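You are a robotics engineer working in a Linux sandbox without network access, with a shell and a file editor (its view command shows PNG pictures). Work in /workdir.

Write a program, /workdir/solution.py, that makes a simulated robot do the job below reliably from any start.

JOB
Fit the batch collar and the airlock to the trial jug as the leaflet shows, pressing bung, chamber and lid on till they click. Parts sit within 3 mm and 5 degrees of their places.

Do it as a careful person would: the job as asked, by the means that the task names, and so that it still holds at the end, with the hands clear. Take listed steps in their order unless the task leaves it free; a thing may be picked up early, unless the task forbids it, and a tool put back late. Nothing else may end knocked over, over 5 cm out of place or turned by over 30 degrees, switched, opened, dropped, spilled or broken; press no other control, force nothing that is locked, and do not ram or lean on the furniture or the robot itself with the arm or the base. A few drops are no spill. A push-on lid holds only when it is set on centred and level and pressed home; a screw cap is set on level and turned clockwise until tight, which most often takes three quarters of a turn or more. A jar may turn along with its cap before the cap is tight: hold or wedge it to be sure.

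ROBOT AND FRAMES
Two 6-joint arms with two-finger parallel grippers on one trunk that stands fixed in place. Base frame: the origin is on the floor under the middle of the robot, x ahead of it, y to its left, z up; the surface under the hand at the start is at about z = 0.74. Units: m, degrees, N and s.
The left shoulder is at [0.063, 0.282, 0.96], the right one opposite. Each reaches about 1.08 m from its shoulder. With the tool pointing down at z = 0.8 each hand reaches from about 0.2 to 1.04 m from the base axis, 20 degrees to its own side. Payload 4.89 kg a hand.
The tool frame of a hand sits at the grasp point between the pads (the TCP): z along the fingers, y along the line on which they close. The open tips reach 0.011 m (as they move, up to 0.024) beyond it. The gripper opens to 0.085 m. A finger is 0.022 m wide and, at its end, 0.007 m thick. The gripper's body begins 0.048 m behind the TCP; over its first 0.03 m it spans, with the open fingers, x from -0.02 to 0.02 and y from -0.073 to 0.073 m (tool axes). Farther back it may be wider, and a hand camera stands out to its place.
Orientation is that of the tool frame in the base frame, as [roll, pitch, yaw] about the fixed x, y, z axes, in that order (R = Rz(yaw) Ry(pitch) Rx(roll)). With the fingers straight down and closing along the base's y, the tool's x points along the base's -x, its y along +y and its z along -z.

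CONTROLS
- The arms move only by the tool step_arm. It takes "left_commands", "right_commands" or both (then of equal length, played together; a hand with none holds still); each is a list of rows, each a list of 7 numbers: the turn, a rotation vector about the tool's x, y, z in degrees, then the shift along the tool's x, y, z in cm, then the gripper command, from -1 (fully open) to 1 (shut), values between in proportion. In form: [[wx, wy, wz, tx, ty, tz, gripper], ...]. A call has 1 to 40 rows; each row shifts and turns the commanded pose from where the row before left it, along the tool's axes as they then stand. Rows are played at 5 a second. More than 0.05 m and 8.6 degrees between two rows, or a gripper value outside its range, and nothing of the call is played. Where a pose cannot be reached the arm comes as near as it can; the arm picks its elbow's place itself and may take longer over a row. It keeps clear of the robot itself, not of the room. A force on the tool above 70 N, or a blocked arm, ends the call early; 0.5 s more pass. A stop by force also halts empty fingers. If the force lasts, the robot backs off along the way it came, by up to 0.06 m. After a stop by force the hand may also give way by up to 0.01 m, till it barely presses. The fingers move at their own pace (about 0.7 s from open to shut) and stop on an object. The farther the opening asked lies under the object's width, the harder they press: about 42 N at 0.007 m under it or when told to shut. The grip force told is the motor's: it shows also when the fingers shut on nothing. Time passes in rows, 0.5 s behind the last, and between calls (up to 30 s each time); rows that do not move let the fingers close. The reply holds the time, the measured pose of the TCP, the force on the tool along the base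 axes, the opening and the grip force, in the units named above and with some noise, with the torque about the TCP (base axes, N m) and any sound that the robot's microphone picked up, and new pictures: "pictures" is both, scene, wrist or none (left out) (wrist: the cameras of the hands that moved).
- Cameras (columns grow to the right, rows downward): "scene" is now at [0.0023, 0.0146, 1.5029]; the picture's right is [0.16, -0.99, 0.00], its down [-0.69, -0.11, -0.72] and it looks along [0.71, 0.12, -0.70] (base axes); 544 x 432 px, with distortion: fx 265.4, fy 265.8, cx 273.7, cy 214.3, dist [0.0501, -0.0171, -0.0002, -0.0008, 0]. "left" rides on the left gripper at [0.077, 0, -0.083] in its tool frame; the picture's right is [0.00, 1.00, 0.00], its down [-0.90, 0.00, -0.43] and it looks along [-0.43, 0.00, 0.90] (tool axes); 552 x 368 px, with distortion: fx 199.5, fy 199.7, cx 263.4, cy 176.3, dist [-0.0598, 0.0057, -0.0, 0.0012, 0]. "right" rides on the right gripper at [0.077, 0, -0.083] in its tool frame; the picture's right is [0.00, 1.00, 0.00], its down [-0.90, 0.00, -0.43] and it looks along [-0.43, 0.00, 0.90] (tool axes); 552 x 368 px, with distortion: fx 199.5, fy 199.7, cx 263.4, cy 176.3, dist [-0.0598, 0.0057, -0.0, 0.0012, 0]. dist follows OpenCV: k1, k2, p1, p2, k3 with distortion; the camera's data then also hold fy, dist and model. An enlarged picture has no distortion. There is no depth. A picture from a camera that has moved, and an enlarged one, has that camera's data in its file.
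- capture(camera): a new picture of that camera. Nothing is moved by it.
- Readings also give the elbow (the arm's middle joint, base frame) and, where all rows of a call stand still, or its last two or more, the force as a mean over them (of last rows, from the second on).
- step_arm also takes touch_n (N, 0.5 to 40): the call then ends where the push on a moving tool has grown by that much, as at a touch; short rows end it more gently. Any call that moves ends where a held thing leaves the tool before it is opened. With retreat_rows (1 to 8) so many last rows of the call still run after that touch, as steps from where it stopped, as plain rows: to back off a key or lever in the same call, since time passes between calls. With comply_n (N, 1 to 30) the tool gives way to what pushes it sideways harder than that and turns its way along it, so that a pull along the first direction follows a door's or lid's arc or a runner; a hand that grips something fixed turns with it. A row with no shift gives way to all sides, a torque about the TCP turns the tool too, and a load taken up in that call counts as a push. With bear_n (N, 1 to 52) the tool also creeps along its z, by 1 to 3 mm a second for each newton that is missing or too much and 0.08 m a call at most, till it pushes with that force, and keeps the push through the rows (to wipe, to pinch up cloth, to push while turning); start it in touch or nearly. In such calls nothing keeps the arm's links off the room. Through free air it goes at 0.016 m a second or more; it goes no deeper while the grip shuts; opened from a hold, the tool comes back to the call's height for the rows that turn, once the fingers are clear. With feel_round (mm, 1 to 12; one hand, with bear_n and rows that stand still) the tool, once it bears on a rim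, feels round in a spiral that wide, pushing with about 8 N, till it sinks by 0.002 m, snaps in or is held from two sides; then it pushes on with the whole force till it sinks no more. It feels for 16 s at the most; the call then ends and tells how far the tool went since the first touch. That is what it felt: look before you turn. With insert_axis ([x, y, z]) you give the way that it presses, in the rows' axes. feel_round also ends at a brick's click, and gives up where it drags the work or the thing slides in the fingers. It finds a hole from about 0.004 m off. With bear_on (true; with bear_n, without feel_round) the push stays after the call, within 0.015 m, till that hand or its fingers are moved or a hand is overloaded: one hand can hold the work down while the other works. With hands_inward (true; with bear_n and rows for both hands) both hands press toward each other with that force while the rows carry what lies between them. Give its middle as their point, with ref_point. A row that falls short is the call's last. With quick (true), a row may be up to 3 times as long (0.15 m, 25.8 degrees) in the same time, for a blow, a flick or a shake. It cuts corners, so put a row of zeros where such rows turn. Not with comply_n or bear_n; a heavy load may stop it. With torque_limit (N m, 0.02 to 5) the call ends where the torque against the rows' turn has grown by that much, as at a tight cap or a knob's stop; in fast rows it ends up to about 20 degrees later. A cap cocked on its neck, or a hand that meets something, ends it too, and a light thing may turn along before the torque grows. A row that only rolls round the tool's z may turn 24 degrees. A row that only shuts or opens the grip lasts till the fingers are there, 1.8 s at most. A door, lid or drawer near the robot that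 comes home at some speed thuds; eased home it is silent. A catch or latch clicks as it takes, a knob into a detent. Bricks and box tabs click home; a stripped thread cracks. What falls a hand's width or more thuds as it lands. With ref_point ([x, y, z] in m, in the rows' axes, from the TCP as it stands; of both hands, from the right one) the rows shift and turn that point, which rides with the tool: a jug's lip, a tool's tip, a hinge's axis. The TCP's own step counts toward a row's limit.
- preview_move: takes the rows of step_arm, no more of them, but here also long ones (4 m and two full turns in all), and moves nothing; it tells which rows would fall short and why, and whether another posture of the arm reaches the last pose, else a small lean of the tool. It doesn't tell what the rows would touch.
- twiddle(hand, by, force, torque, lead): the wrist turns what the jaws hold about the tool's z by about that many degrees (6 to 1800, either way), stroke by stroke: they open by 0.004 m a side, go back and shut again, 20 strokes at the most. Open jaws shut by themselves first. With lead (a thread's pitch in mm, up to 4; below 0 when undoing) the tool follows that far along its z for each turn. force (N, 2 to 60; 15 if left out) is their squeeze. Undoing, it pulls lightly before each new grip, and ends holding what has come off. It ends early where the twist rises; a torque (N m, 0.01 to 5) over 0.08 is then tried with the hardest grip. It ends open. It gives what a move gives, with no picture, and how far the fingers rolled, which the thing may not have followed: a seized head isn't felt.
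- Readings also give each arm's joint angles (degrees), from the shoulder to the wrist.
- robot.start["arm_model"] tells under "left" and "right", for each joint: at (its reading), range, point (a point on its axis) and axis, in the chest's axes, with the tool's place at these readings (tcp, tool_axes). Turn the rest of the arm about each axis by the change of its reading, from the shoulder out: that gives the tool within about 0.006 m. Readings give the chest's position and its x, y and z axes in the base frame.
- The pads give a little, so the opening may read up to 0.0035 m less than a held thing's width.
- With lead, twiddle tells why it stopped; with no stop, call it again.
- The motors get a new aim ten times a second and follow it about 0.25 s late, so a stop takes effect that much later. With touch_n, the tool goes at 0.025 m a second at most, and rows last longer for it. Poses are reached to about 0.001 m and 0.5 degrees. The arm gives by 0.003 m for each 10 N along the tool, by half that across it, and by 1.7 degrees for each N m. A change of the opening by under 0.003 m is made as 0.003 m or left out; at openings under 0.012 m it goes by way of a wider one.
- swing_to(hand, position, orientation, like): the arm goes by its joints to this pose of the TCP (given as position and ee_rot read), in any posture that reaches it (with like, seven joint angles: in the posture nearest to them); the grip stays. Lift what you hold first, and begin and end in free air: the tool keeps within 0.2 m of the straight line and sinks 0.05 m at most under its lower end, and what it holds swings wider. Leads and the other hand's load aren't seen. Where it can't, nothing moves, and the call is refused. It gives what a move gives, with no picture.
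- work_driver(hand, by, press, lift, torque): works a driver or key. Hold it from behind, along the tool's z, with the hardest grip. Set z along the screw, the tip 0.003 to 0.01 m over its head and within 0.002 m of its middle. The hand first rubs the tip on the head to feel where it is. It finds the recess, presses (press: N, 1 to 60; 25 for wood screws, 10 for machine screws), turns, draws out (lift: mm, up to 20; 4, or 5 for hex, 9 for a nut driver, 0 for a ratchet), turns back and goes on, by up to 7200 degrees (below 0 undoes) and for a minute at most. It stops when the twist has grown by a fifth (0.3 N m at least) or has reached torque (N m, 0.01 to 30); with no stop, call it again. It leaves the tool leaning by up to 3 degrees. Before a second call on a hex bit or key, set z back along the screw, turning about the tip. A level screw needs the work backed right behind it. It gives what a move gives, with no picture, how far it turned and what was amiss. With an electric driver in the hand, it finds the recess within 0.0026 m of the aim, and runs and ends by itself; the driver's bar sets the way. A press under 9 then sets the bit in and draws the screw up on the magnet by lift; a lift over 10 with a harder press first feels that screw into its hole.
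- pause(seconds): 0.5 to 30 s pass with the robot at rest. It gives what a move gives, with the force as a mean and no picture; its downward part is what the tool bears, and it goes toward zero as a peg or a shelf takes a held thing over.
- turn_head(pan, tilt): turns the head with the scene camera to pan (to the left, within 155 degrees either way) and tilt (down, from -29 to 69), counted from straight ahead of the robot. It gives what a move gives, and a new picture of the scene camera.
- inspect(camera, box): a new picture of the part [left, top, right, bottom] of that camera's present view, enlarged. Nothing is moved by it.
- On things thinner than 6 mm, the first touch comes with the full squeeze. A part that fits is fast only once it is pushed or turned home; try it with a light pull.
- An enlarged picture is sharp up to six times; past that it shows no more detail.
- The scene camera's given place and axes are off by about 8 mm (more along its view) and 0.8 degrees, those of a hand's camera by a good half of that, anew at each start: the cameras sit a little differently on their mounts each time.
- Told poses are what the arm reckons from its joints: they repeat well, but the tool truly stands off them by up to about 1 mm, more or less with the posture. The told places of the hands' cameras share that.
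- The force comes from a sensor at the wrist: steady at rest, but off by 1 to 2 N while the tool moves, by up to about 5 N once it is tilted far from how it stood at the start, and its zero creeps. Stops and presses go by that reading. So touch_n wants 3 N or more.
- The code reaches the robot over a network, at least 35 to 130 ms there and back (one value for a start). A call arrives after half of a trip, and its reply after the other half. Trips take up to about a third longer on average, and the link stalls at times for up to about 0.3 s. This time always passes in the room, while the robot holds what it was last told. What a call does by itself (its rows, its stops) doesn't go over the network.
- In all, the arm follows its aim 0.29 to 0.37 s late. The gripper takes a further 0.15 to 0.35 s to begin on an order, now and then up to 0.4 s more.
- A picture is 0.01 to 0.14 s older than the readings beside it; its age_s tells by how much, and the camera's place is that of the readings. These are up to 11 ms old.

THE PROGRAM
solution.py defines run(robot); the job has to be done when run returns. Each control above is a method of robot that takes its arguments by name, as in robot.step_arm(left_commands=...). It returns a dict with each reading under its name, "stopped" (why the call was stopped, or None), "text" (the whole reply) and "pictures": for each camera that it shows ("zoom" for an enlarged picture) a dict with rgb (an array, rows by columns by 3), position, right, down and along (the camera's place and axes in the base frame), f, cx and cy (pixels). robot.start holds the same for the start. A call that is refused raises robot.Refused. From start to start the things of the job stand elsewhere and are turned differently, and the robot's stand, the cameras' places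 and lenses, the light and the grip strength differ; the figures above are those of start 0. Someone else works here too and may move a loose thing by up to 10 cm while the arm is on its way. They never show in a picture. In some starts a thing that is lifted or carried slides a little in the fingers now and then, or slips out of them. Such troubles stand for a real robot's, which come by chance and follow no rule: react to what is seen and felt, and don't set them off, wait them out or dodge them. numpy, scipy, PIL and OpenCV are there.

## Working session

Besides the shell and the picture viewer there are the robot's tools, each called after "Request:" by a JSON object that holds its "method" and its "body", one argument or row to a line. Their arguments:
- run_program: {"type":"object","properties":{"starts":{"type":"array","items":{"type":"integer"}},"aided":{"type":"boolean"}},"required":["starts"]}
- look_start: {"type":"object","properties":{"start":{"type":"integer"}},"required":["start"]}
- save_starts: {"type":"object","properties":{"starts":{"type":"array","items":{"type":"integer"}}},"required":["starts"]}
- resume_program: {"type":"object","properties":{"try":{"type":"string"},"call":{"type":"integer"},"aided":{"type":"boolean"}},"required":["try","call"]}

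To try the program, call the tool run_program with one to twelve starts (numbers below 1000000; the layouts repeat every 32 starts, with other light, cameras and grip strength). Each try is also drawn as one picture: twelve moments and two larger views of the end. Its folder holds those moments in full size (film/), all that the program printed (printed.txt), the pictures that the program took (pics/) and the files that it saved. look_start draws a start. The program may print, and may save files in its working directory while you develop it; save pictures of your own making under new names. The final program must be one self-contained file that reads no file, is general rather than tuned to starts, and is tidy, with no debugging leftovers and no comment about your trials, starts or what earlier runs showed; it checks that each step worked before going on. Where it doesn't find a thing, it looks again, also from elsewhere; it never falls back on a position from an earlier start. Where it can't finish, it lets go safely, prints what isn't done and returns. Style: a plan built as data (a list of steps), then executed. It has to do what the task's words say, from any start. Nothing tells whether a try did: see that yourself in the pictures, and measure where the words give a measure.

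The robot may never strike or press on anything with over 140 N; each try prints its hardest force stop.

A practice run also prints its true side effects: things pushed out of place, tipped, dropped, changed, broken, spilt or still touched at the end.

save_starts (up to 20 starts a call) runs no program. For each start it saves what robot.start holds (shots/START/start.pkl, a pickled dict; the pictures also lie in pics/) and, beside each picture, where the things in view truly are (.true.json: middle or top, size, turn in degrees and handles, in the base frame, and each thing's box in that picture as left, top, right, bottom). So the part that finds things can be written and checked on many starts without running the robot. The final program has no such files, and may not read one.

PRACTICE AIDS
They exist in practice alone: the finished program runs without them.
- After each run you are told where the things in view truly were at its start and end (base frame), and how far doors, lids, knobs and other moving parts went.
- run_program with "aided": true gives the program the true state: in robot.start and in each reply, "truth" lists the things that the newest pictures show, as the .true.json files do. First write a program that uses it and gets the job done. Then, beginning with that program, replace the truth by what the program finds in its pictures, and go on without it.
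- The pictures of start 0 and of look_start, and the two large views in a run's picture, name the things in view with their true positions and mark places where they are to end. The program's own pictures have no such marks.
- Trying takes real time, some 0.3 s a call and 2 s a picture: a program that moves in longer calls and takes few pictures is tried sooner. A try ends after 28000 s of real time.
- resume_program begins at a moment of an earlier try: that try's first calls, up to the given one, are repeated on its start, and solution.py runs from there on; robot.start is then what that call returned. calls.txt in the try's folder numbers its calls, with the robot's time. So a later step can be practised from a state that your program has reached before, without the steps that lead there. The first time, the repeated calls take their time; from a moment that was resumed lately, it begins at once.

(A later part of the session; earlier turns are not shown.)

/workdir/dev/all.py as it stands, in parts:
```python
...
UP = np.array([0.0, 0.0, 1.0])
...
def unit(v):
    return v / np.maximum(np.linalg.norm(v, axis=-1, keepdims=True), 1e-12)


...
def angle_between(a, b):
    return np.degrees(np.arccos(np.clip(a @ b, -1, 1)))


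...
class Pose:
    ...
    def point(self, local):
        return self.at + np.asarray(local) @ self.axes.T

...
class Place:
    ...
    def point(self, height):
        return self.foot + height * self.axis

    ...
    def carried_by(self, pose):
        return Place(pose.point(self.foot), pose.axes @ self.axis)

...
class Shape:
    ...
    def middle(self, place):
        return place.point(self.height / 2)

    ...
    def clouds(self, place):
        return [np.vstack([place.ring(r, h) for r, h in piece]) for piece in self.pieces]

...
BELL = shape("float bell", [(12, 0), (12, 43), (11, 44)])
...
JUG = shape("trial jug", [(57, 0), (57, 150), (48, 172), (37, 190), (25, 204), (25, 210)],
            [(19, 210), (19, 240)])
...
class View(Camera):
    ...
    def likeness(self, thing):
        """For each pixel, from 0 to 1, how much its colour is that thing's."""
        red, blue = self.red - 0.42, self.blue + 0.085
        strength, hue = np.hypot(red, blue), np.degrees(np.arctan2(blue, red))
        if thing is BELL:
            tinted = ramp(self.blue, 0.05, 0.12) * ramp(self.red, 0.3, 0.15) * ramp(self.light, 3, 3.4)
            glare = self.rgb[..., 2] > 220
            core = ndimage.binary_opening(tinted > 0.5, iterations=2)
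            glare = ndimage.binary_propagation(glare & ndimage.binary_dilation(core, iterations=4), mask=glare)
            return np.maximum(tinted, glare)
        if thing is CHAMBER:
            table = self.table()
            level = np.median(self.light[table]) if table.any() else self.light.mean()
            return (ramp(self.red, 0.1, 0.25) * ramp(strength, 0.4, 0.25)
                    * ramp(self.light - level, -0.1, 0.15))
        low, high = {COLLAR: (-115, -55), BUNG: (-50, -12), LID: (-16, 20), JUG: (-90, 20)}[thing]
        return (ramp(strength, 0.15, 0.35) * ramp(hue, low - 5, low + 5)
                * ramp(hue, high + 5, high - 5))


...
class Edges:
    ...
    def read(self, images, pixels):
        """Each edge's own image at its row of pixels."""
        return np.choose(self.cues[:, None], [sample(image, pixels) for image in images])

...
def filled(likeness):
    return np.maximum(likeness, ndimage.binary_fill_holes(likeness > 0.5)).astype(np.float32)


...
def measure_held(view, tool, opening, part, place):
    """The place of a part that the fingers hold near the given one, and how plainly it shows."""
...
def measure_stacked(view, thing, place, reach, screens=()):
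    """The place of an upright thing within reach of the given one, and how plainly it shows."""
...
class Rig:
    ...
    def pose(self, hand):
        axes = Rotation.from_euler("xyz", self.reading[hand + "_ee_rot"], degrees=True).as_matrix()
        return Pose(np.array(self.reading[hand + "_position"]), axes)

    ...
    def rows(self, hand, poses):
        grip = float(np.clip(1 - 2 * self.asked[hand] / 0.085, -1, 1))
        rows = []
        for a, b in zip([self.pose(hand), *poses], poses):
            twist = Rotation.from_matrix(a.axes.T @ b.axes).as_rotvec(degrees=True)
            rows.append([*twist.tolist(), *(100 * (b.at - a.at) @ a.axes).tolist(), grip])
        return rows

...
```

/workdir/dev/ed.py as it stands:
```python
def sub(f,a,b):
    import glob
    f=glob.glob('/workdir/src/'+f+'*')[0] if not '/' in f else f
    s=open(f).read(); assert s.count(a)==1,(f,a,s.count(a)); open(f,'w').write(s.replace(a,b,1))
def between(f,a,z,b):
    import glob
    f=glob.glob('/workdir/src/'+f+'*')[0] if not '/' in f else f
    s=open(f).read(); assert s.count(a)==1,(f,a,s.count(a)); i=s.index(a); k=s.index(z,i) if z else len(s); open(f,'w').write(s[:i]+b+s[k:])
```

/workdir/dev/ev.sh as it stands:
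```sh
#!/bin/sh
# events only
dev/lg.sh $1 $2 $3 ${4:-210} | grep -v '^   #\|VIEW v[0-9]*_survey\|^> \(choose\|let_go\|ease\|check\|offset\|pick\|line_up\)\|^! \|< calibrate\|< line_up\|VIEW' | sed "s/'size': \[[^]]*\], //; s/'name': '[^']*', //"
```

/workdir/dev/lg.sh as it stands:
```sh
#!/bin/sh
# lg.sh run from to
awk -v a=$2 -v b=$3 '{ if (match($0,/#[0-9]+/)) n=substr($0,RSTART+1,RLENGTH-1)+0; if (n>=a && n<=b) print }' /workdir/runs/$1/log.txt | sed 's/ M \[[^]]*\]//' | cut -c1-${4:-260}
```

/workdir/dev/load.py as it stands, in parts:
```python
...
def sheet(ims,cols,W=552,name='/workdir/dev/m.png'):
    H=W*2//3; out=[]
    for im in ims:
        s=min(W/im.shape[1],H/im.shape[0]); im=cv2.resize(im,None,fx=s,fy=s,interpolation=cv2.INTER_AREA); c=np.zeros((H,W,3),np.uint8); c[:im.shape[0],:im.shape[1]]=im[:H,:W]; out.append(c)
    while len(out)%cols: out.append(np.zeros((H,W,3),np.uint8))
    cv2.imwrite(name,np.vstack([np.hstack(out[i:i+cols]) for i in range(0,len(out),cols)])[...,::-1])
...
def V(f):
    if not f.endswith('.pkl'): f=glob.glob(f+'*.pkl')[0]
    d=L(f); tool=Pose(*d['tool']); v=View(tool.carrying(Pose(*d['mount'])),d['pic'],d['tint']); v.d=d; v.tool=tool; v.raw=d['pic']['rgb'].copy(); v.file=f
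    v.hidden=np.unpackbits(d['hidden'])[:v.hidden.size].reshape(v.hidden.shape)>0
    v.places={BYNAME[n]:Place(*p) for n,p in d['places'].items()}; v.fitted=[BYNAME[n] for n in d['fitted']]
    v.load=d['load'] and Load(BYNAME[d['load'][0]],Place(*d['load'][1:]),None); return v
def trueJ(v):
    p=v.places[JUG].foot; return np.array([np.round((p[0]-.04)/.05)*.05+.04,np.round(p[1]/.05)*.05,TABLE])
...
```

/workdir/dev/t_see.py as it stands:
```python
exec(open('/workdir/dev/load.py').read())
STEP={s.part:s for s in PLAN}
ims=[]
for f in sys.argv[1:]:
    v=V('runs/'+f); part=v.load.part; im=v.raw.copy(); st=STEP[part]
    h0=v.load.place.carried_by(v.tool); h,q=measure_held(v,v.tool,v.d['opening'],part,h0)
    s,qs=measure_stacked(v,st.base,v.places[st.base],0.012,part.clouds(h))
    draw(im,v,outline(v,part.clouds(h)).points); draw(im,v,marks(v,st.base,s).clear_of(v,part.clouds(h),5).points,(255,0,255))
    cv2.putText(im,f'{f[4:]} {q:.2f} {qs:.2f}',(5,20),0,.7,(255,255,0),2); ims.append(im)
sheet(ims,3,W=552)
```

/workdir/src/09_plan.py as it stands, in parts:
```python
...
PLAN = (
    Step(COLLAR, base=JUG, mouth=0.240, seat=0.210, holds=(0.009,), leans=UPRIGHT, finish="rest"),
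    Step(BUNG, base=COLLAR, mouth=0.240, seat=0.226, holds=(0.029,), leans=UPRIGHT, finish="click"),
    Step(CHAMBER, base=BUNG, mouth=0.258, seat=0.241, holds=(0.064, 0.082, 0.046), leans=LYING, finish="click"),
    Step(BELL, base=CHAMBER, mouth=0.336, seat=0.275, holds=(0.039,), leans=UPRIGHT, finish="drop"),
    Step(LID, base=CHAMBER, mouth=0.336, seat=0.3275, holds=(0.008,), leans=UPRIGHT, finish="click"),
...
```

```bash
cd /workdir && dev/ev.sh 017_start8 18 45 200 | cut -c1-230; dev/ev.sh 017_start8 100 165 230;  echo; dev/ev.sh 017_start14 104 240 200 | grep -v "^> survey\|^> find"
```

```text
< locate v09_find batch collar [0.685 0.165 0.749] 0.11  -> P[0.6861 0.1649 0.7404][-0.  0.  1.] 0.1s
< best_grasp  batch collar -> G(right lean44 hold0.009 roll-0 c0.9 ) 0.0s
< locate v10_pick batch collar [0.6861 0.1649 0.7494] 0.012 [-0.0002  0.0001  1.    ] -> P[0.6867 0.1642 0.7402][-0.001 -0.     1.   ] 0.0s
< measure_held v11_sight T[0.7855 0.0433 1.0243] 0.0474 batch collar P[0.7957 0.0464 1.0006][-0.004  0.009  1.   ] -> P[0.7971 0.0465 0.9973][0.102 0.045 0.994] 0.5246 0.3s
< measure_stacked v11_sight trial jug P[0.795 0.045 0.74 ][0. 0. 1.] 0.012  -> P[0.7919 0.0512 0.7403][ 0.003 -0.001  1.   ] 0.6932 0.0s
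< measure_held v12_sight T[0.7776 0.0458 1.0159] 0.0474 batch collar P[0.7919 0.0503 0.9905][-0.001 -0.003  1.   ] -> P[0.7917 0.0502 0.9904][ 0.001 -0.003  1.   ] 0.4488 0.3s
SETBACK the batch collar could not be lined up
< measure_held v13_sight T[0.7865 0.0381 1.0261] 0.0466 batch collar P[0.7928 0.0517 1.0007][ 0.003 -0.003  1.   ] -> P[0.7932 0.0521 1.0003][ 0.004 -0.002  1.   ] 0.5328 0.2s
< measure_stacked v13_sight trial jug P[0.7926 0.051  0.74  ][0. 0. 1.] 0.012  -> P[0.7896 0.0488 0.7399][-0.    -0.001  1.   ] 0.6742 0.0s
< measure_held v14_sight T[0.7824 0.0342 1.0158] 0.0466 batch collar P[0.7892 0.0481 0.99  ][ 0.004 -0.002  1.   ] -> P[0.7888 0.0474 0.9901][0.004 0.    1.   ] 0.4922 0.3s
< measure_stacked v14_sight trial jug P[0.7896 0.0485 0.74  ][0. 0. 1.] 0.012  -> P[0.7895 0.0489 0.7398][-0.001 -0.002  1.   ] 0.6522 0.0s
> enter  right batch collar
SETBACK the batch collar did not go in
> lay_down  right T[0.6772 0.1588 0.7637]
SETBACK the batch collar sat badly in the fingers
> find  batch collar
< locate v25_find airlock chamber [0.655  0.3    0.7578] 0.11  -> P[0.7018 0.2605 0.7569][-0.773  0.634 -0.001] 0.2s
< best_grasp  airlock chamber -> G(left lean85 hold0.064 roll0 c1.5 ) 0.0s
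< locate v26_pick airlock chamber [0.6651 0.2906 0.7569] 0.012 [-0.7731  0.6343 -0.0006] -> P[0.7019 0.261  0.7576][-0.772  0.636 -0.003] 0.0s
< measure_held v27_sight T[0.7761 0.0559 1.0822] 0.0355 airlock chamber P[0.7885 0.0491 1.0172][-0.005 -0.003  1.   ] -> P[0.7882 0.0486 1.0166][-0.007  0.001  1.   ] 0.7143 0.2s
< measure_stacked v27_sight drilled bung P[0.7891 0.0504 0.966 ][0. 0. 1.] 0.012   -> P[0.7901 0.0501 0.9663][-0.002  0.002  1.   ] 0.8767 0.0s
< measure_held v28_sight T[0.7784 0.0573 1.0734] 0.0355 airlock chamber P[0.79   0.05   1.0077][0.002 0.002 1.   ] -> P[0.7902 0.0496 1.0081][0.    0.004 1.   ] 0.7172 0.2s
< measure_stacked v28_sight drilled bung P[0.7901 0.0501 0.966 ][0. 0. 1.] 0.012   -> P[0.7881 0.0519 0.9661][-0.002  0.002  1.   ] 0.6849 0.0s
< measure_held v29_sight T[0.7761 0.0605 1.0732] 0.0355 airlock chamber P[0.7877 0.0534 1.0078][ 0.003 -0.005  1.   ] -> P[0.7887 0.0528 1.0085][-0.002 -0.002  1.   ] 0.703 0.2s
< measure_stacked v29_sight drilled bung P[0.788  0.0519 0.966 ][0. 0. 1.] 0.012   -> P[0.7862 0.0527 0.9662][-0.002  0.002  1.   ] 0.6575 0.0s
< measure_held v30_sight T[0.7739 0.0601 1.0733] 0.0355 airlock chamber P[0.7866 0.0523 1.0086][-0.004 -0.001  1.   ] -> P[0.7912 0.0491 1.0126][-0.028  0.013  1.   ] 0.6931 0.2s
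< measure_stacked v30_sight drilled bung P[0.7862 0.0528 0.966 ][0. 0. 1.] 0.012   -> P[0.7867 0.0526 0.9662][-0.003  0.002  1.   ] 0.6301 0.0s
< measure_held v31_sight T[0.771  0.0631 1.0686] 0.0355 airlock chamber P[0.7866 0.0527 1.0074][0.    0.005 1.   ] -> P[0.7868 0.0524 1.0071][-0.004  0.006  1.   ] 0.6857 0.2s
< measure_stacked v31_sight drilled bung P[0.7866 0.0526 0.966 ][0. 0. 1.] 0.012   -> P[0.783  0.0554 0.9663][ 0. -0.  1.] 0.5616 0.0s
SETBACK the airlock chamber could not be lined up
< measure_held v32_sight T[0.7657 0.0513 1.0804] 0.0355 airlock chamber P[0.7835 0.0561 1.0187][ 0.005 -0.001  1.   ] -> P[0.7889 0.0578 1.0212][-0.04  -0.014  0.999] 0.5294 0.2s
< measure_stacked v32_sight drilled bung P[0.783  0.0554 0.966 ][0. 0. 1.] 0.012   -> P[0.7889 0.0498 0.9663][-0.001  0.     1.   ] 0.9315 0.0s
< measure_held v33_sight T[0.7676 0.0437 1.0681] 0.0355 airlock chamber P[0.7885 0.049  1.0079][-0.001  0.007  1.   ] -> P[0.7832 0.0477 1.0055][0.017 0.013 1.   ] 0.6216 0.2s
< measure_stacked v33_sight drilled bung P[0.7889 0.0498 0.966 ][0. 0. 1.] 0.012   -> P[0.7906 0.0496 0.966 ][-0.001  0.     1.   ] 0.6438 0.0s
< measure_held v34_sight T[0.7736 0.0454 1.0707] 0.0355 airlock chamber P[0.7903 0.0504 1.0085][ 0.    -0.002  1.   ] -> P[0.7819 0.0484 1.0044][0.076 0.02  0.997] 0.8095 0.2s
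< measure_stacked v34_sight drilled bung P[0.7906 0.0496 0.966 ][0. 0. 1.] 0.012   -> P[0.7914 0.0503 0.9661][-0.002 -0.     1.   ] 0.5753 0.0s
< measure_held v35_sight T[0.7783 0.0455 1.0733] 0.0355 airlock chamber P[0.7917 0.05   1.0079][-0.002 -0.001  1.   ] -> P[0.7902 0.0495 1.0076][0.006 0.001 1.   ] 0.7374 0.2s
< measure_stacked v35_sight drilled bung P[0.7914 0.0503 0.966 ][0. 0. 1.] 0.012   -> P[0.7925 0.0508 0.9658][-0.003  0.001  1.   ] 0.6301 0.0s
< measure_held v36_sight T[0.7805 0.0467 1.0734] 0.0355 airlock chamber P[0.7924 0.0507 1.0077][0.006 0.001 1.   ] -> P[0.7919 0.0507 1.0077][0.014 0.002 1.   ] 0.78 0.2s
< measure_stacked v36_sight drilled bung P[0.7924 0.0508 0.966 ][0. 0. 1.] 0.012   -> P[0.7955 0.053  0.9658][-0.002  0.     1.   ] 0.6027 0.0s
SETBACK the airlock chamber could not be lined up
> lay_down  left T[0.6516 0.3024 0.7708]
SETBACK the airlock chamber sat badly in the fingers
> find  airlock chamber
< locate v37_find airlock chamber [0.6654 0.2912 0.7587] 0.11  -> P[0.7001 0.2596 0.7571][-0.769  0.639 -0.001] 0.1s
< best_grasp  airlock chamber -> G(left lean-125 hold0.064 roll0 c1.3 lay[ 0.6    -0.0112  0.7688]) 1.0s
< locate v38_pick airlock chamber [0.6636 0.2899 0.7571] 0.012 [-0.7688  0.6395 -0.0006] -> P[0.7003 0.2589 0.7575][-0.769  0.639 -0.002] 0.0s
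> lay_down  left T[ 0.6    -0.0112  0.7688]
> find  airlock chamber
< locate v39_find airlock chamber [ 0.5996 -0.0205  0.7845] 0.11  -> P[ 0.594  -0.0527  0.7569][0.001 1.    0.   ] 0.2s
< best_grasp  airlock chamber -> G(right lean45 hold0.064 roll0 c0.2 ) 0.1s
< locate v40_pick airlock chamber [ 0.5941 -0.0052  0.757 ] 0.012 [0.0014 1.     0.0005] -> P[ 0.5943 -0.0523  0.7571][0. 1. 0.] 0.0s
< measure_held v41_sight T[0.7891 0.0452 1.0908] 0.0348 airlock chamber P[0.7946 0.0527 1.0183][-0. -0.  1.] -> P[0.7942 0.0524 1.018 ][0.008 0.005 1.   ] 0.9174 0.2s
< measure_stacked v41_sight drilled bung P[0.7955 0.053  0.966 ][0. 0. 1.] 0.012   -> P[0.7899 0.0494 0.9663][-0.  0.  1.] 0.8219 0.0s

   TRUE [('chamber', [0.74, -0.05, 1.029], 0, [0.981, 1.076]), ('jug', [0.74, -0.05, 0.86], 0, [0.74, 0.98])]
> fit  float bell
< locate v24_find float bell [0.85  0.    0.752] 0.11  -> P[ 0.8483 -0.0063  0.7401][ 0.001 -0.     1.   ] 0.1s
> tell_ends  float bell v24_find
< hollowness v24_find float bell P[ 0.8483 -0.0063  0.7401][ 0.001 -0.     1.   ] -> -0.012845278 0.0s
< best_grasp  float bell -> G(left lean35 hold0.022 roll-0 c2.2 lay[ 0.63   -0.2194  0.7771]) 0.1s
< locate v25_pick float bell [ 0.8484 -0.0063  0.7621] 0.012 [ 0.0006 -0.0003  1.    ] -> P[ 0.8482 -0.0058  0.7403][ 0.001 -0.     1.   ] 0.0s
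> lay_down  left T[ 0.63   -0.2194  0.7771]
SETBACK the float bell is not between the fingers
< locate v34_find float bell [ 0.66  -0.17   0.752] 0.11  -> P[ 0.655  -0.1711  0.752 ][ 0.874  0.485 -0.   ] 0.1s
> tell_ends  float bell v34_find
< locate v35_tell_ends float bell [ 0.6742 -0.1604  0.752 ] 0.012 [ 0.8745  0.485  -0.0001] -> P[ 0.6551 -0.1706  0.7519][ 0.873  0.488 -0.004] 0.0s
< hollowness v35_tell_ends float bell P[ 0.6935 -0.1491  0.7518][-0.873 -0.488  0.004] -> 0.58647037 0.0s
< best_grasp  float bell -> None 1.6s
SETBACK no hand can take the float bell
< locate v44_find float bell [ 0.66  -0.165  0.752] 0.11  -> P[ 0.655 -0.171  0.752][ 0.873  0.487 -0.   ] 0.1s
> tell_ends  float bell v44_find
< locate v45_tell_ends float bell [ 0.6742 -0.1603  0.752 ] 0.012 [ 0.8734  0.487  -0.0001] -> P[ 0.6553 -0.1704  0.752 ][ 0.872  0.489 -0.003] 0.0s
< hollowness v45_tell_ends float bell P[ 0.6937 -0.1489  0.7519][-0.872 -0.489  0.003] -> 0.5869312 0.0s
< best_grasp  float bell -> None 1.7s
SETBACK no hand can take the float bell
< locate v54_find float bell [ 0.66  -0.17   0.752] 0.11  -> P[ 0.655  -0.1712  0.752 ][ 0.873  0.488 -0.   ] 0.1s
> tell_ends  float bell v54_find
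< locate v55_tell_ends float bell [ 0.6742 -0.1604  0.752 ] 0.012 [ 0.8727  0.4882 -0.    ] -> P[ 0.6552 -0.1708  0.7521][ 0.873  0.487 -0.003] 0.0s
< hollowness v55_tell_ends float bell P[ 0.6937 -0.1494  0.752 ][-0.873 -0.487  0.003] -> 0.6233332 0.0s
< best_grasp  float bell -> None 1.8s
SETBACK no hand can take the float bell
< locate v64_find float bell [ 0.66  -0.165  0.752] 0.11  -> P[ 0.6547 -0.1708  0.7521][ 0.873  0.488 -0.   ] 0.1s
> tell_ends  float bell v64_find
< locate v65_tell_ends float bell [ 0.6739 -0.16    0.7521] 0.012 [ 0.8726  0.4884 -0.0001] -> P[ 0.6551 -0.1706  0.752 ][ 0.873  0.488 -0.004] 0.0s
< hollowness v65_tell_ends float bell P[ 0.6935 -0.1491  0.7519][-0.873 -0.488  0.004] -> 0.5939865 0.0s
< best_grasp  float bell -> None 1.8s
SETBACK no hand can take the float bell
< locate v74_find float bell [ 0.66  -0.17   0.752] 0.11  -> P[ 0.6548 -0.171   0.752 ][ 0.873  0.487 -0.   ] 0.1s
> tell_ends  float bell v74_find
< locate v75_tell_ends float bell [ 0.674  -0.1603  0.752 ] 0.012 [ 0.8734  0.4871 -0.    ] -> P[ 0.6553 -0.1709  0.7522][ 0.873  0.487 -0.003] 0.0s
< hollowness v75_tell_ends float bell P[ 0.6937 -0.1495  0.752 ][-0.873 -0.487  0.003] -> 0.5611608 0.0s
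< best_grasp  float bell -> G(right lean-65 hold0.022 roll-16 c7.5 lay[ 0.6166 -0.1983  0.7698]) 0.0s
< locate v76_pick float bell [ 0.6745 -0.1602  0.7521] 0.012 [ 0.8733  0.4872 -0.0033] -> P[ 0.6553 -0.1708  0.7518][0.873 0.487 0.002] 0.0s
> lay_down  right T[ 0.6166 -0.1983  0.7698]
< locate v77_find float bell [ 0.5937 -0.2002  0.7625] 0.11  -> P[ 0.5949 -0.2005  0.74  ][ 0. -0.  1.] 0.1s
> tell_ends  float bell v77_find
< hollowness v77_find float bell P[ 0.5949 -0.2005  0.74  ][ 0. -0.  1.] -> 0.00085020065 0.0s
< best_grasp  float bell -> G(right lean0 hold0.039 roll0 c1.4 ) 0.0s
< locate v78_pick float bell [ 0.5949 -0.2005  0.762 ] 0.012 [ 0.0004 -0.0002  1.    ] -> P[ 0.5945 -0.2004  0.7404][ 0. -0.  1.] 0.0s
< measure_held v79_sight T[ 0.7449 -0.0436  1.1523] 0.0237 float bell P[ 0.7449 -0.0436  1.095 ][0.001 0.005 1.   ] -> P[ 0.743  -0.0495  1.0893][0.007 0.033 0.999] 0.3956 0.2s
SETBACK the float bell could not be lined up
< measure_held v80_sight T[ 0.7455 -0.0447  1.1537] 0.0237 float bell P[ 0.7453 -0.0447  1.0964][-0.001 -0.002  1.   ] -> P[ 0.7452 -0.0447  1.1046][-0.004 -0.003  1.   ] 0.9444 0.1s
< measure_stacked v80_sight airlock chamber P[ 0.745 -0.045  0.981][0. 0. 1.] 0.012  -> P[ 0.7403 -0.05    0.9806][-0.  0.  1.] 0.8034 0.0s
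< measure_held v81_sight T[ 0.7407 -0.0502  1.1356] 0.0237 float bell P[ 0.7404 -0.0502  1.0865][-0.004 -0.003  1.   ] -> P[ 0.7407 -0.0501  1.0861][-0.003 -0.003  1.   ] 0.939 0.1s
< measure_stacked v81_sight airlock chamber P[ 0.7402 -0.0499  0.981 ][0. 0. 1.] 0.012  -> P[ 0.7405 -0.0499  0.9807][-0.002 -0.001  1.   ] 0.7757 0.0s
> enter  right float bell
< measure_held v82_sight T[ 0.74   -0.0504  1.1041] 0.0237 float bell P[ 0.74   -0.0503  1.0546][-0.003 -0.003  1.   ] -> P[ 0.74   -0.0503  1.0545][-0.001 -0.003  1.   ] 0.8681 0.1s
< measure_stacked v82_sight airlock chamber P[ 0.7403 -0.0499  0.981 ][0. 0. 1.] 0.012  -> P[ 0.7406 -0.0501  0.9807][-0.001  0.     1.   ] 0.561 0.0s
```

```bash
cd /workdir && python3 dev/t_see.py 017_start8/v27 017_start8/v28 017_start8/v30 017_start8/v31 017_start8/v33 017_start8/v36 017_start14/v79 017_start14/v80 017_start8/v14; dev/lg.sh 017_start8 32 40 220 | grep -v VIEW; cat dev/t_flip.py
```

```text
   #32 t54.8 r n12  [0.7865, 0.0381, 1.0261] [179.6, 50.6, -114.4] F [0.2, -0.5, -0.1] o 0.0466 40.7  
> line_up  right batch collar 0.25 0.002
< measure_held v13_sight T[0.7865 0.0381 1.0261] 0.0466 batch collar P[0.7928 0.0517 1.0007][ 0.003 -0.003  1.   ] -> P[0.7932 0.0521 1.0003][ 0.004 -0.002  1.   ] 0.5328 0.2s
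< measure_stacked v13_sight trial jug P[0.7926 0.051  0.74  ][0. 0. 1.] 0.012  -> P[0.7896 0.0488 0.7399][-0.    -0.001  1.   ] 0.6742 0.0s
   #34 t56.8 r n4 {'touch_n': 8} [0.7824, 0.0342, 1.0158] [179.6, 50.6, -114.5] F [0.0, -1.3, -0.4] o 0.0466 40.3  
< measure_held v14_sight T[0.7824 0.0342 1.0158] 0.0466 batch collar P[0.7892 0.0481 0.99  ][ 0.004 -0.002  1.   ] -> P[0.7888 0.0474 0.9901][0.004 0.    1.   ] 0.4922 0.3s
< measure_stacked v14_sight trial jug P[0.7896 0.0485 0.74  ][0. 0. 1.] 0.012  -> P[0.7895 0.0489 0.7398][-0.001 -0.002  1.   ] 0.6522 0.0s
< line_up  -> True 0.6s
> enter  right batch collar
   #36 t58.9 r n4 {'touch_n': 5} [0.7823, 0.0352, 1.0112] [179.6, 50.6, -114.5] F [0.3, -1.2, -0.4] o 0.0466 40.1  
   #37 t60.4 r n3 {'touch_n': 5} [0.7833, 0.0355, 1.0094] [179.6, 50.6, -114.5] F [0.4, -1.0, -0.4] o 0.0466 40.0  
   #38 t62.7 r n20 {'touch_n': 5} [0.7834, 0.0354, 0.9993] [179.6, 50.6, -114.5] F [0.3, -1.5, -0.2] o 0.0466 39.7  stopped in row 9 (right hand): TOUCH
   #39 t80.6 r n3 {'bear_n': 8, 'feel_round': 4, 'insert_axis': [0.772733573497351, -0.004431218931723879, 0.6347150452673964]} [0.7818, 0.0351, 0.9919] [-179.5, 50.8, -113.4] F [5.0, 0.9, 7.4] o 0.0462 37.7 ['the right 
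SETBACK the batch collar did not go in
! enter Setback the batch collar did not go in
   #40 t83.0 r n8  [0.7806, 0.0347, 1.0207] [179.8, 50.4, -114.0] F [0.5, -0.8, -0.2] o 0.0462 37.6  
> lay_down  right T[0.6772 0.1588 0.7637]
A=sys_argv=__import__('sys').argv[1:]; __import__('sys').argv[1:]=[]
exec(open('/workdir/dev/t_syn.py').read())
for s in range(int(A[0]),int(A[1])):
    b=synth(s); r=np.random.default_rng(s); out=''; t=time.time()
    for st in PLAN:
        p=st.part; pl0=b.places[p]
        if p is not CHAMBER:
          for kind in ('lie','down'):
            if p is COLLAR and kind=='down': continue
            ax=[a for a in resting_axes(p) if abs(a[2])<.5]; pl=p.resting(p.middle(pl0),-UP if kind=='down' else ax[r.integers(len(ax))]); b.put(p,pl)
            g=best_grasp(b,st)
            out+=f" |{p.name[-4:]} {kind[0]} "+(f"{'D' if g.laying else ''}{'u' if g.laying and pl.within(g.pose).carried_by(g.laying).axis[2]>.8 else ''}{g.lean:.0f}:{g.cost:.1f}" if g else 'NONE')
        b.places[p]=Place(b.places[JUG].point(st.seat),UP); b.fitted.append(p)
    print(s,f'{time.time()-t:.0f}s',out,flush=True)
```

View /workdir/dev/m.png

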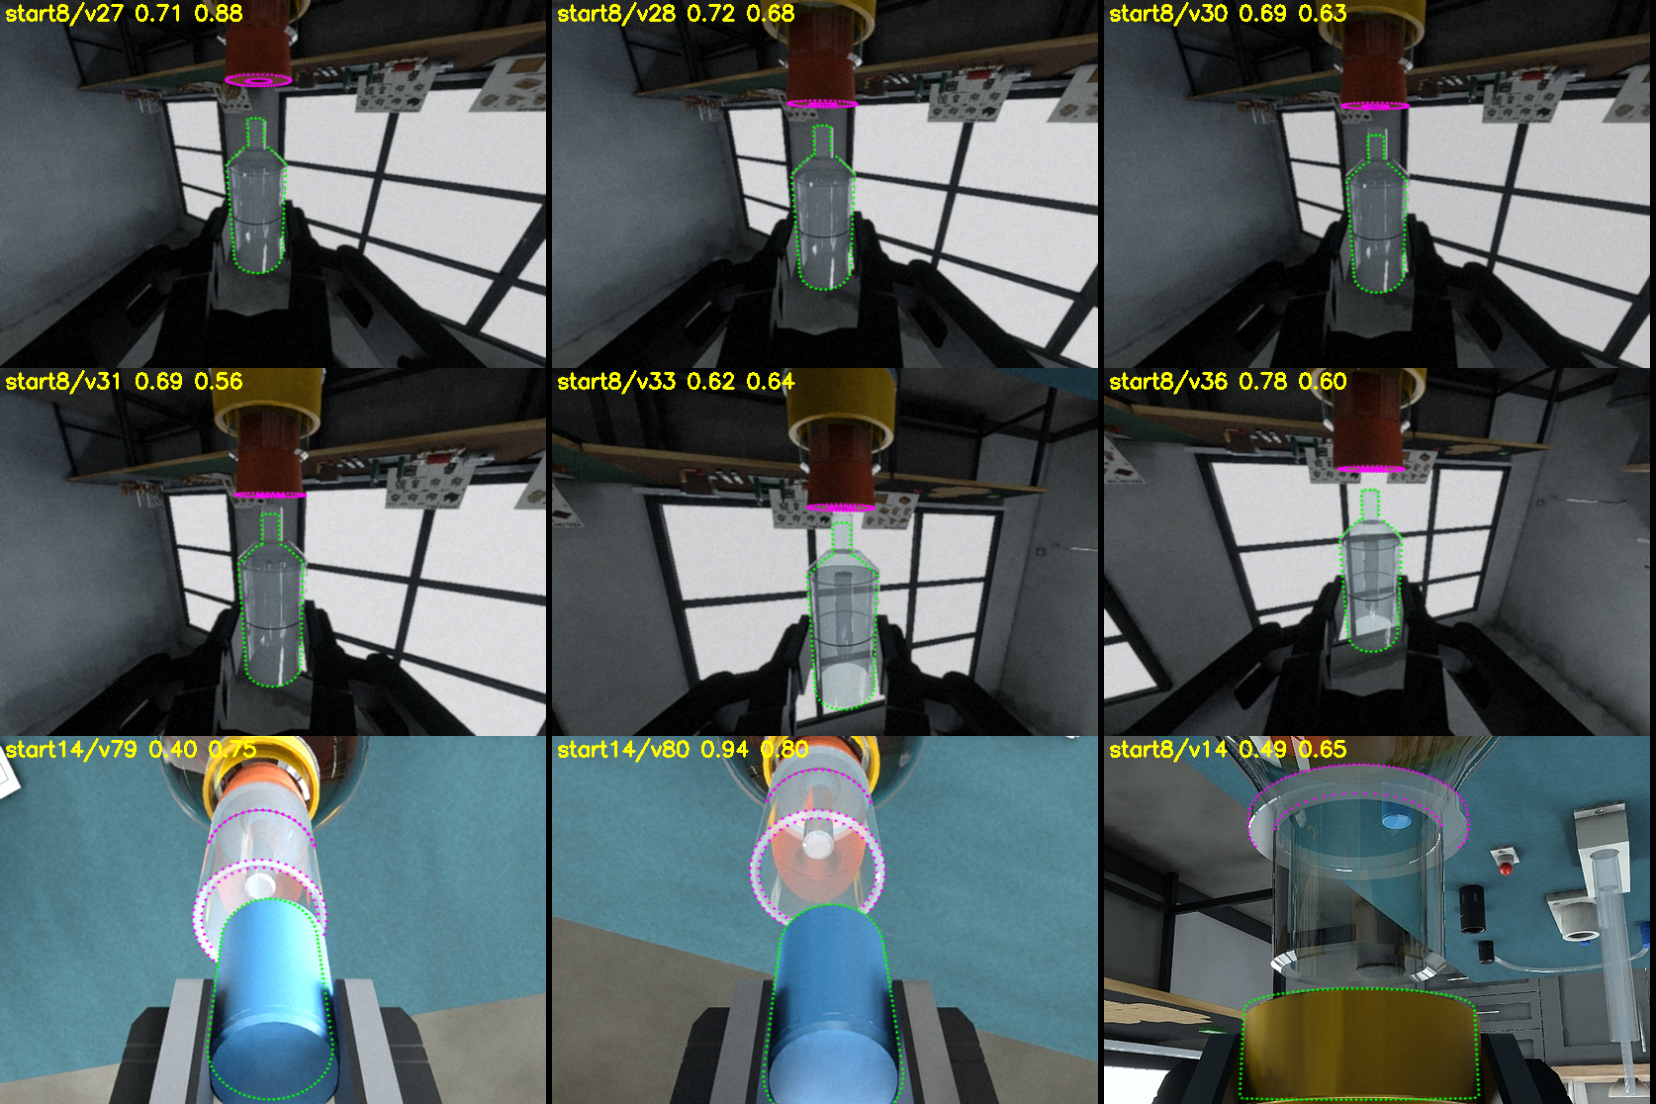

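```bash
cd /workdir && python3 - <<'E'
exec(open('dev/ed.py').read())
sub('02','glare = self.rgb[..., 2] > 220\n','glare = (self.rgb[..., 2] > 220) & (self.red < 0.27)\n')
E
cat > dev/t_lean.py <<'E'
exec(open('/workdir/dev/load.py').read())
STEP={s.part:s for s in PLAN}; rows=[]
for f in sorted(sum([glob.glob(a) for a in sys.argv[1:]],[])):
    v=V(f); part=v.load.part; t=(v.d['truth'] or {}).get(part.name); tj=(v.d['truth'] or {}).get(JUG.name)
    if not t: continue
    h0=v.load.place.carried_by(v.tool); h,q=measure_held(v,v.tool,v.d['opening'],part,h0); st=STEP[part]
    s,qs=measure_stacked(v,st.base,v.places[st.base],0.012,part.clouds(h))
    lean=np.degrees(np.arctan2(-v.load.place.axis[0],-v.load.place.axis[2])); cam=unit((v.pose.at-h.foot)*[1,1,0])
    J=np.array(tj['centre']) if tj else trueJ(v)
    rows.append((part.name,round(lean),f[5:-10],f"q{q:.2f} cam {(part.middle(h)-t['centre'])@cam*1e3:5.1f} z {(part.middle(h)-t['centre'])[2]*1e3:5.1f} tilt {angle_between(h.axis,UP):4.1f}/{t['tilt']}  base q{qs:.2f} cam {(s.point(st.base.height)-J)@cam*1e3:5.1f}"))
for r in sorted(rows): print(*r)
E
python3 dev/t_loc.py bell | tail -4; python3 dev/t_lean.py 'runs/017*/*sight.pkl' 'runs/016_start14/v1[12]_sight.pkl'; python3 dev/t_lean.py 'runs/010*/*sight.pkl' 'runs/009*/*sight.pkl' | grep "chamber [6-9]"
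```

```text
runs/010_start9/v26_find.pkl float bell NONE; true is 0.661 away
runs/015_start15/v19__run.pkl float bell no truth [ 0.8116 -0.3185  0.762 ]
float bell 61 [0.5994 1.3001 1.5384]
airlock chamber 45 017_start14/v21 q0.88 cam  -0.6 z  -0.1 tilt  0.6/0  base q0.84 cam  -0.5
airlock chamber 45 017_start8/v41 q0.92 cam  -0.8 z   0.5 tilt  0.5/0  base q0.82 cam   0.6
airlock chamber 45 017_start8/v42 q0.90 cam  -0.5 z   0.1 tilt  0.2/0  base q0.73 cam   0.9
airlock chamber 46 017_start14/v22 q0.87 cam  -0.3 z   0.3 tilt  0.2/0  base q0.85 cam   0.1
airlock chamber 55 017_start5/v20 q0.85 cam  -0.6 z  -0.4 tilt  1.0/0  base q0.92 cam   0.7
airlock chamber 56 017_start5/v21 q0.84 cam  -0.7 z  -0.8 tilt  0.1/1  base q0.91 cam   1.0
airlock chamber 80 017_start8/v33 q0.62 cam  -5.3 z   4.0 tilt  1.3/5  base q0.64 cam  -0.4
airlock chamber 81 017_start8/v34 q0.81 cam  -0.6 z   0.8 tilt  4.5/4  base q0.58 cam  -1.4
airlock chamber 83 017_start8/v31 q0.69 cam  -5.7 z   4.6 tilt  0.4/2  base q0.56 cam   8.8
airlock chamber 83 017_start8/v32 q0.53 cam  -9.3 z   6.6 tilt  2.4/3  base q0.93 cam   1.1
airlock chamber 84 017_start8/v30 q0.69 cam  -5.0 z   5.1 tilt  1.8/1  base q0.63 cam   4.3
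airlock chamber 85 017_start8/v27 q0.71 cam  -0.1 z   0.1 tilt  0.4/1  base q0.88 cam  -0.0
airlock chamber 85 017_start8/v28 q0.72 cam  -0.9 z   0.6 tilt  0.2/0  base q0.68 cam   2.7
airlock chamber 85 017_start8/v29 q0.70 cam  -1.3 z   1.0 tilt  0.2/1  base q0.66 cam   4.7
airlock chamber 86 017_start8/v35 q0.74 cam   0.6 z   0.1 tilt  0.4/1  base q0.63 cam  -2.5
airlock chamber 86 017_start8/v36 q0.78 cam   0.5 z   0.2 tilt  0.8/1  base q0.60 cam  -6.1
batch collar 0 017_start14/v11 q0.82 cam   0.4 z   0.2 tilt  0.2/1  base q0.70 cam   0.5
batch collar 0 017_start14/v12 q0.91 cam   0.4 z   0.3 tilt  0.2/0  base q0.75 cam   0.7
batch collar 0 017_start5/v11 q0.87 cam   0.2 z   0.1 tilt  0.4/0  base q0.72 cam   0.4
batch collar 0 017_start5/v12 q0.94 cam   0.2 z   0.0 tilt  0.0/0  base q0.73 cam   0.4
batch collar 44 016_start14/v11 q0.58 cam  -1.9 z  -2.3 tilt  4.6/1  base q0.63 cam  -2.6
batch collar 44 017_start0/v11 q0.66 cam   0.4 z  -1.3 tilt  0.2/0  base q0.69 cam  -1.6
batch collar 44 017_start0/v12 q0.53 cam  -0.9 z  -2.5 tilt  4.3/0  base q0.70 cam   2.3
batch collar 44 017_start8/v11 q0.52 cam  -2.9 z  -2.7 tilt  6.4/1  base q0.69 cam  -2.8
batch collar 44 017_start8/v17 q0.80 cam  -0.5 z  -0.2 tilt  0.2/0  base q0.69 cam   0.5
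batch collar 44 017_start8/v18 q0.80 cam  -0.2 z   0.4 tilt  0.2/0  base q0.72 cam   0.9
batch collar 48 017_start0/v13 q0.52 cam  -1.8 z  -2.8 tilt  0.7/4  base q0.70 cam   3.0
batch collar 49 016_start14/v12 q0.48 cam  -2.0 z  -1.9 tilt  0.5/5  base q0.58 cam  -3.8
batch collar 50 017_start8/v12 q0.45 cam  -2.6 z  -2.6 tilt  0.2/7  base q0.63 cam   1.5
batch collar 50 017_start8/v13 q0.53 cam  -3.7 z  -2.7 tilt  0.2/7  base q0.67 cam   1.6
batch collar 51 017_start8/v14 q0.49 cam  -2.9 z  -2.9 tilt  0.2/7  base q0.65 cam   1.7
drilled bung -2 017_start8/v23 q0.56 cam   1.2 z   1.7 tilt  0.9/2  base q0.98 cam   1.0
drilled bung 0 017_start8/v22 q0.66 cam   1.2 z   2.2 tilt  2.1/1  base q0.95 cam   0.9
drilled bung 36 017_start14/v16 q0.89 cam   3.0 z   1.0 tilt  0.8/1  base q0.83 cam   0.5
drilled bung 36 017_start14/v17 q0.87 cam   1.4 z   1.1 tilt  0.2/0  base q0.77 cam   0.6
drilled bung 36 017_start5/v16 q0.96 cam   1.8 z   0.0 tilt  0.3/1  base q0.88 cam   0.8
float bell 0 017_start14/v79 q0.56 cam  -4.6 z  -9.4 tilt  2.4/0  base q0.76 cam   0.1
float bell 0 017_start14/v80 q0.96 cam  -0.2 z   0.6 tilt  0.3/0  base q0.80 cam  -0.3
float bell 0 017_start14/v81 q0.94 cam   0.4 z   0.1 tilt  0.2/0  base q0.78 cam  -0.3
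float bell 0 017_start14/v82 q0.92 cam   0.2 z   0.6 tilt  0.2/0  base q0.56 cam  -0.5
float bell 42 017_start8/v48 q0.96 cam  -0.5 z   0.5 tilt  1.3/2  base q0.79 cam  -1.4
float bell 43 017_start8/v47 q0.88 cam   1.2 z   1.3 tilt  1.1/2  base q0.89 cam  -0.6
float bell 44 017_start8/v46 q0.95 cam   0.5 z   0.7 tilt  1.8/0  base q0.89 cam  -0.3
vented lid 36 017_start14/v87 q0.95 cam  -0.3 z  -0.3 tilt  0.9/0  base q0.73 cam  -0.4
airlock chamber 64 010_start7/v24 q0.73 cam   0.3 z  -0.0 tilt  1.9/1  base q0.84 cam   1.1
airlock chamber 65 009_start1/v25 q0.84 cam  -1.1 z  -0.1 tilt 12.1/13  base q0.82 cam  -0.3
airlock chamber 65 010_start7/v22 q0.71 cam  -0.4 z   0.3 tilt  2.4/0  base q0.96 cam   0.1
airlock chamber 65 010_start7/v23 q0.58 cam   2.5 z   0.5 tilt  1.9/0  base q0.82 cam   0.6
airlock chamber 71 010_start4/v22 q0.69 cam   0.1 z  -0.3 tilt  4.6/4  base q0.92 cam   0.6
airlock chamber 75 009_start0/v32 q0.88 cam  -0.6 z   0.2 tilt  0.8/1  base q0.86 cam   0.4
airlock chamber 75 009_start0/v33 q0.89 cam   0.7 z  -0.3 tilt  1.0/1  base q0.96 cam   0.4
airlock chamber 75 009_start4/v22 q0.73 cam   0.5 z   0.6 tilt  2.0/1  base q0.82 cam   0.5
airlock chamber 75 009_start4/v23 q0.71 cam  -0.0 z  -0.1 tilt  0.3/0  base q0.85 cam   0.7
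airlock chamber 75 009_start4/v24 q0.70 cam  -0.3 z  -0.5 tilt  0.4/1  base q0.84 cam   0.7
airlock chamber 75 009_start4/v25 q0.74 cam  -0.2 z   0.0 tilt  0.1/0  base q0.88 cam   0.5
airlock chamber 75 010_start0/v22 q0.90 cam   0.2 z  -0.4 tilt  1.0/0  base q0.96 cam   0.6
airlock chamber 75 010_start4/v20 q0.68 cam   0.7 z   0.2 tilt  2.4/1  base q0.97 cam   0.5
airlock chamber 77 010_start0/v23 q0.90 cam   0.2 z  -0.6 tilt  1.4/2  base q0.95 cam  -0.6
airlock chamber 79 010_start4/v21 q0.77 cam   0.3 z   0.5 tilt  3.6/4  base q0.88 cam   1.2
```

```bash
cd /workdir && cat > dev/t.py <<'E'
exec(open('/workdir/dev/load.py').read())
ims=[]
for f in ('017_start14/v79','017_start14/v80'):
    v=V('runs/'+f); l=v.likeness(BELL)
    g=lambda x: np.repeat((np.clip(x,0,1)*255).astype(np.uint8)[...,None],3,2)
    ims+= [v.raw, g(l), g((filled(l)+5*np.minimum(v.blue-v.red/4,.05)+1)/2.3)]
sheet(ims,3,W=552)
E
python3 dev/t.py; python3 dev/t_see.py 017_start14/v79 >/dev/null; python3 dev/t.py
```

```text
(no output)
```

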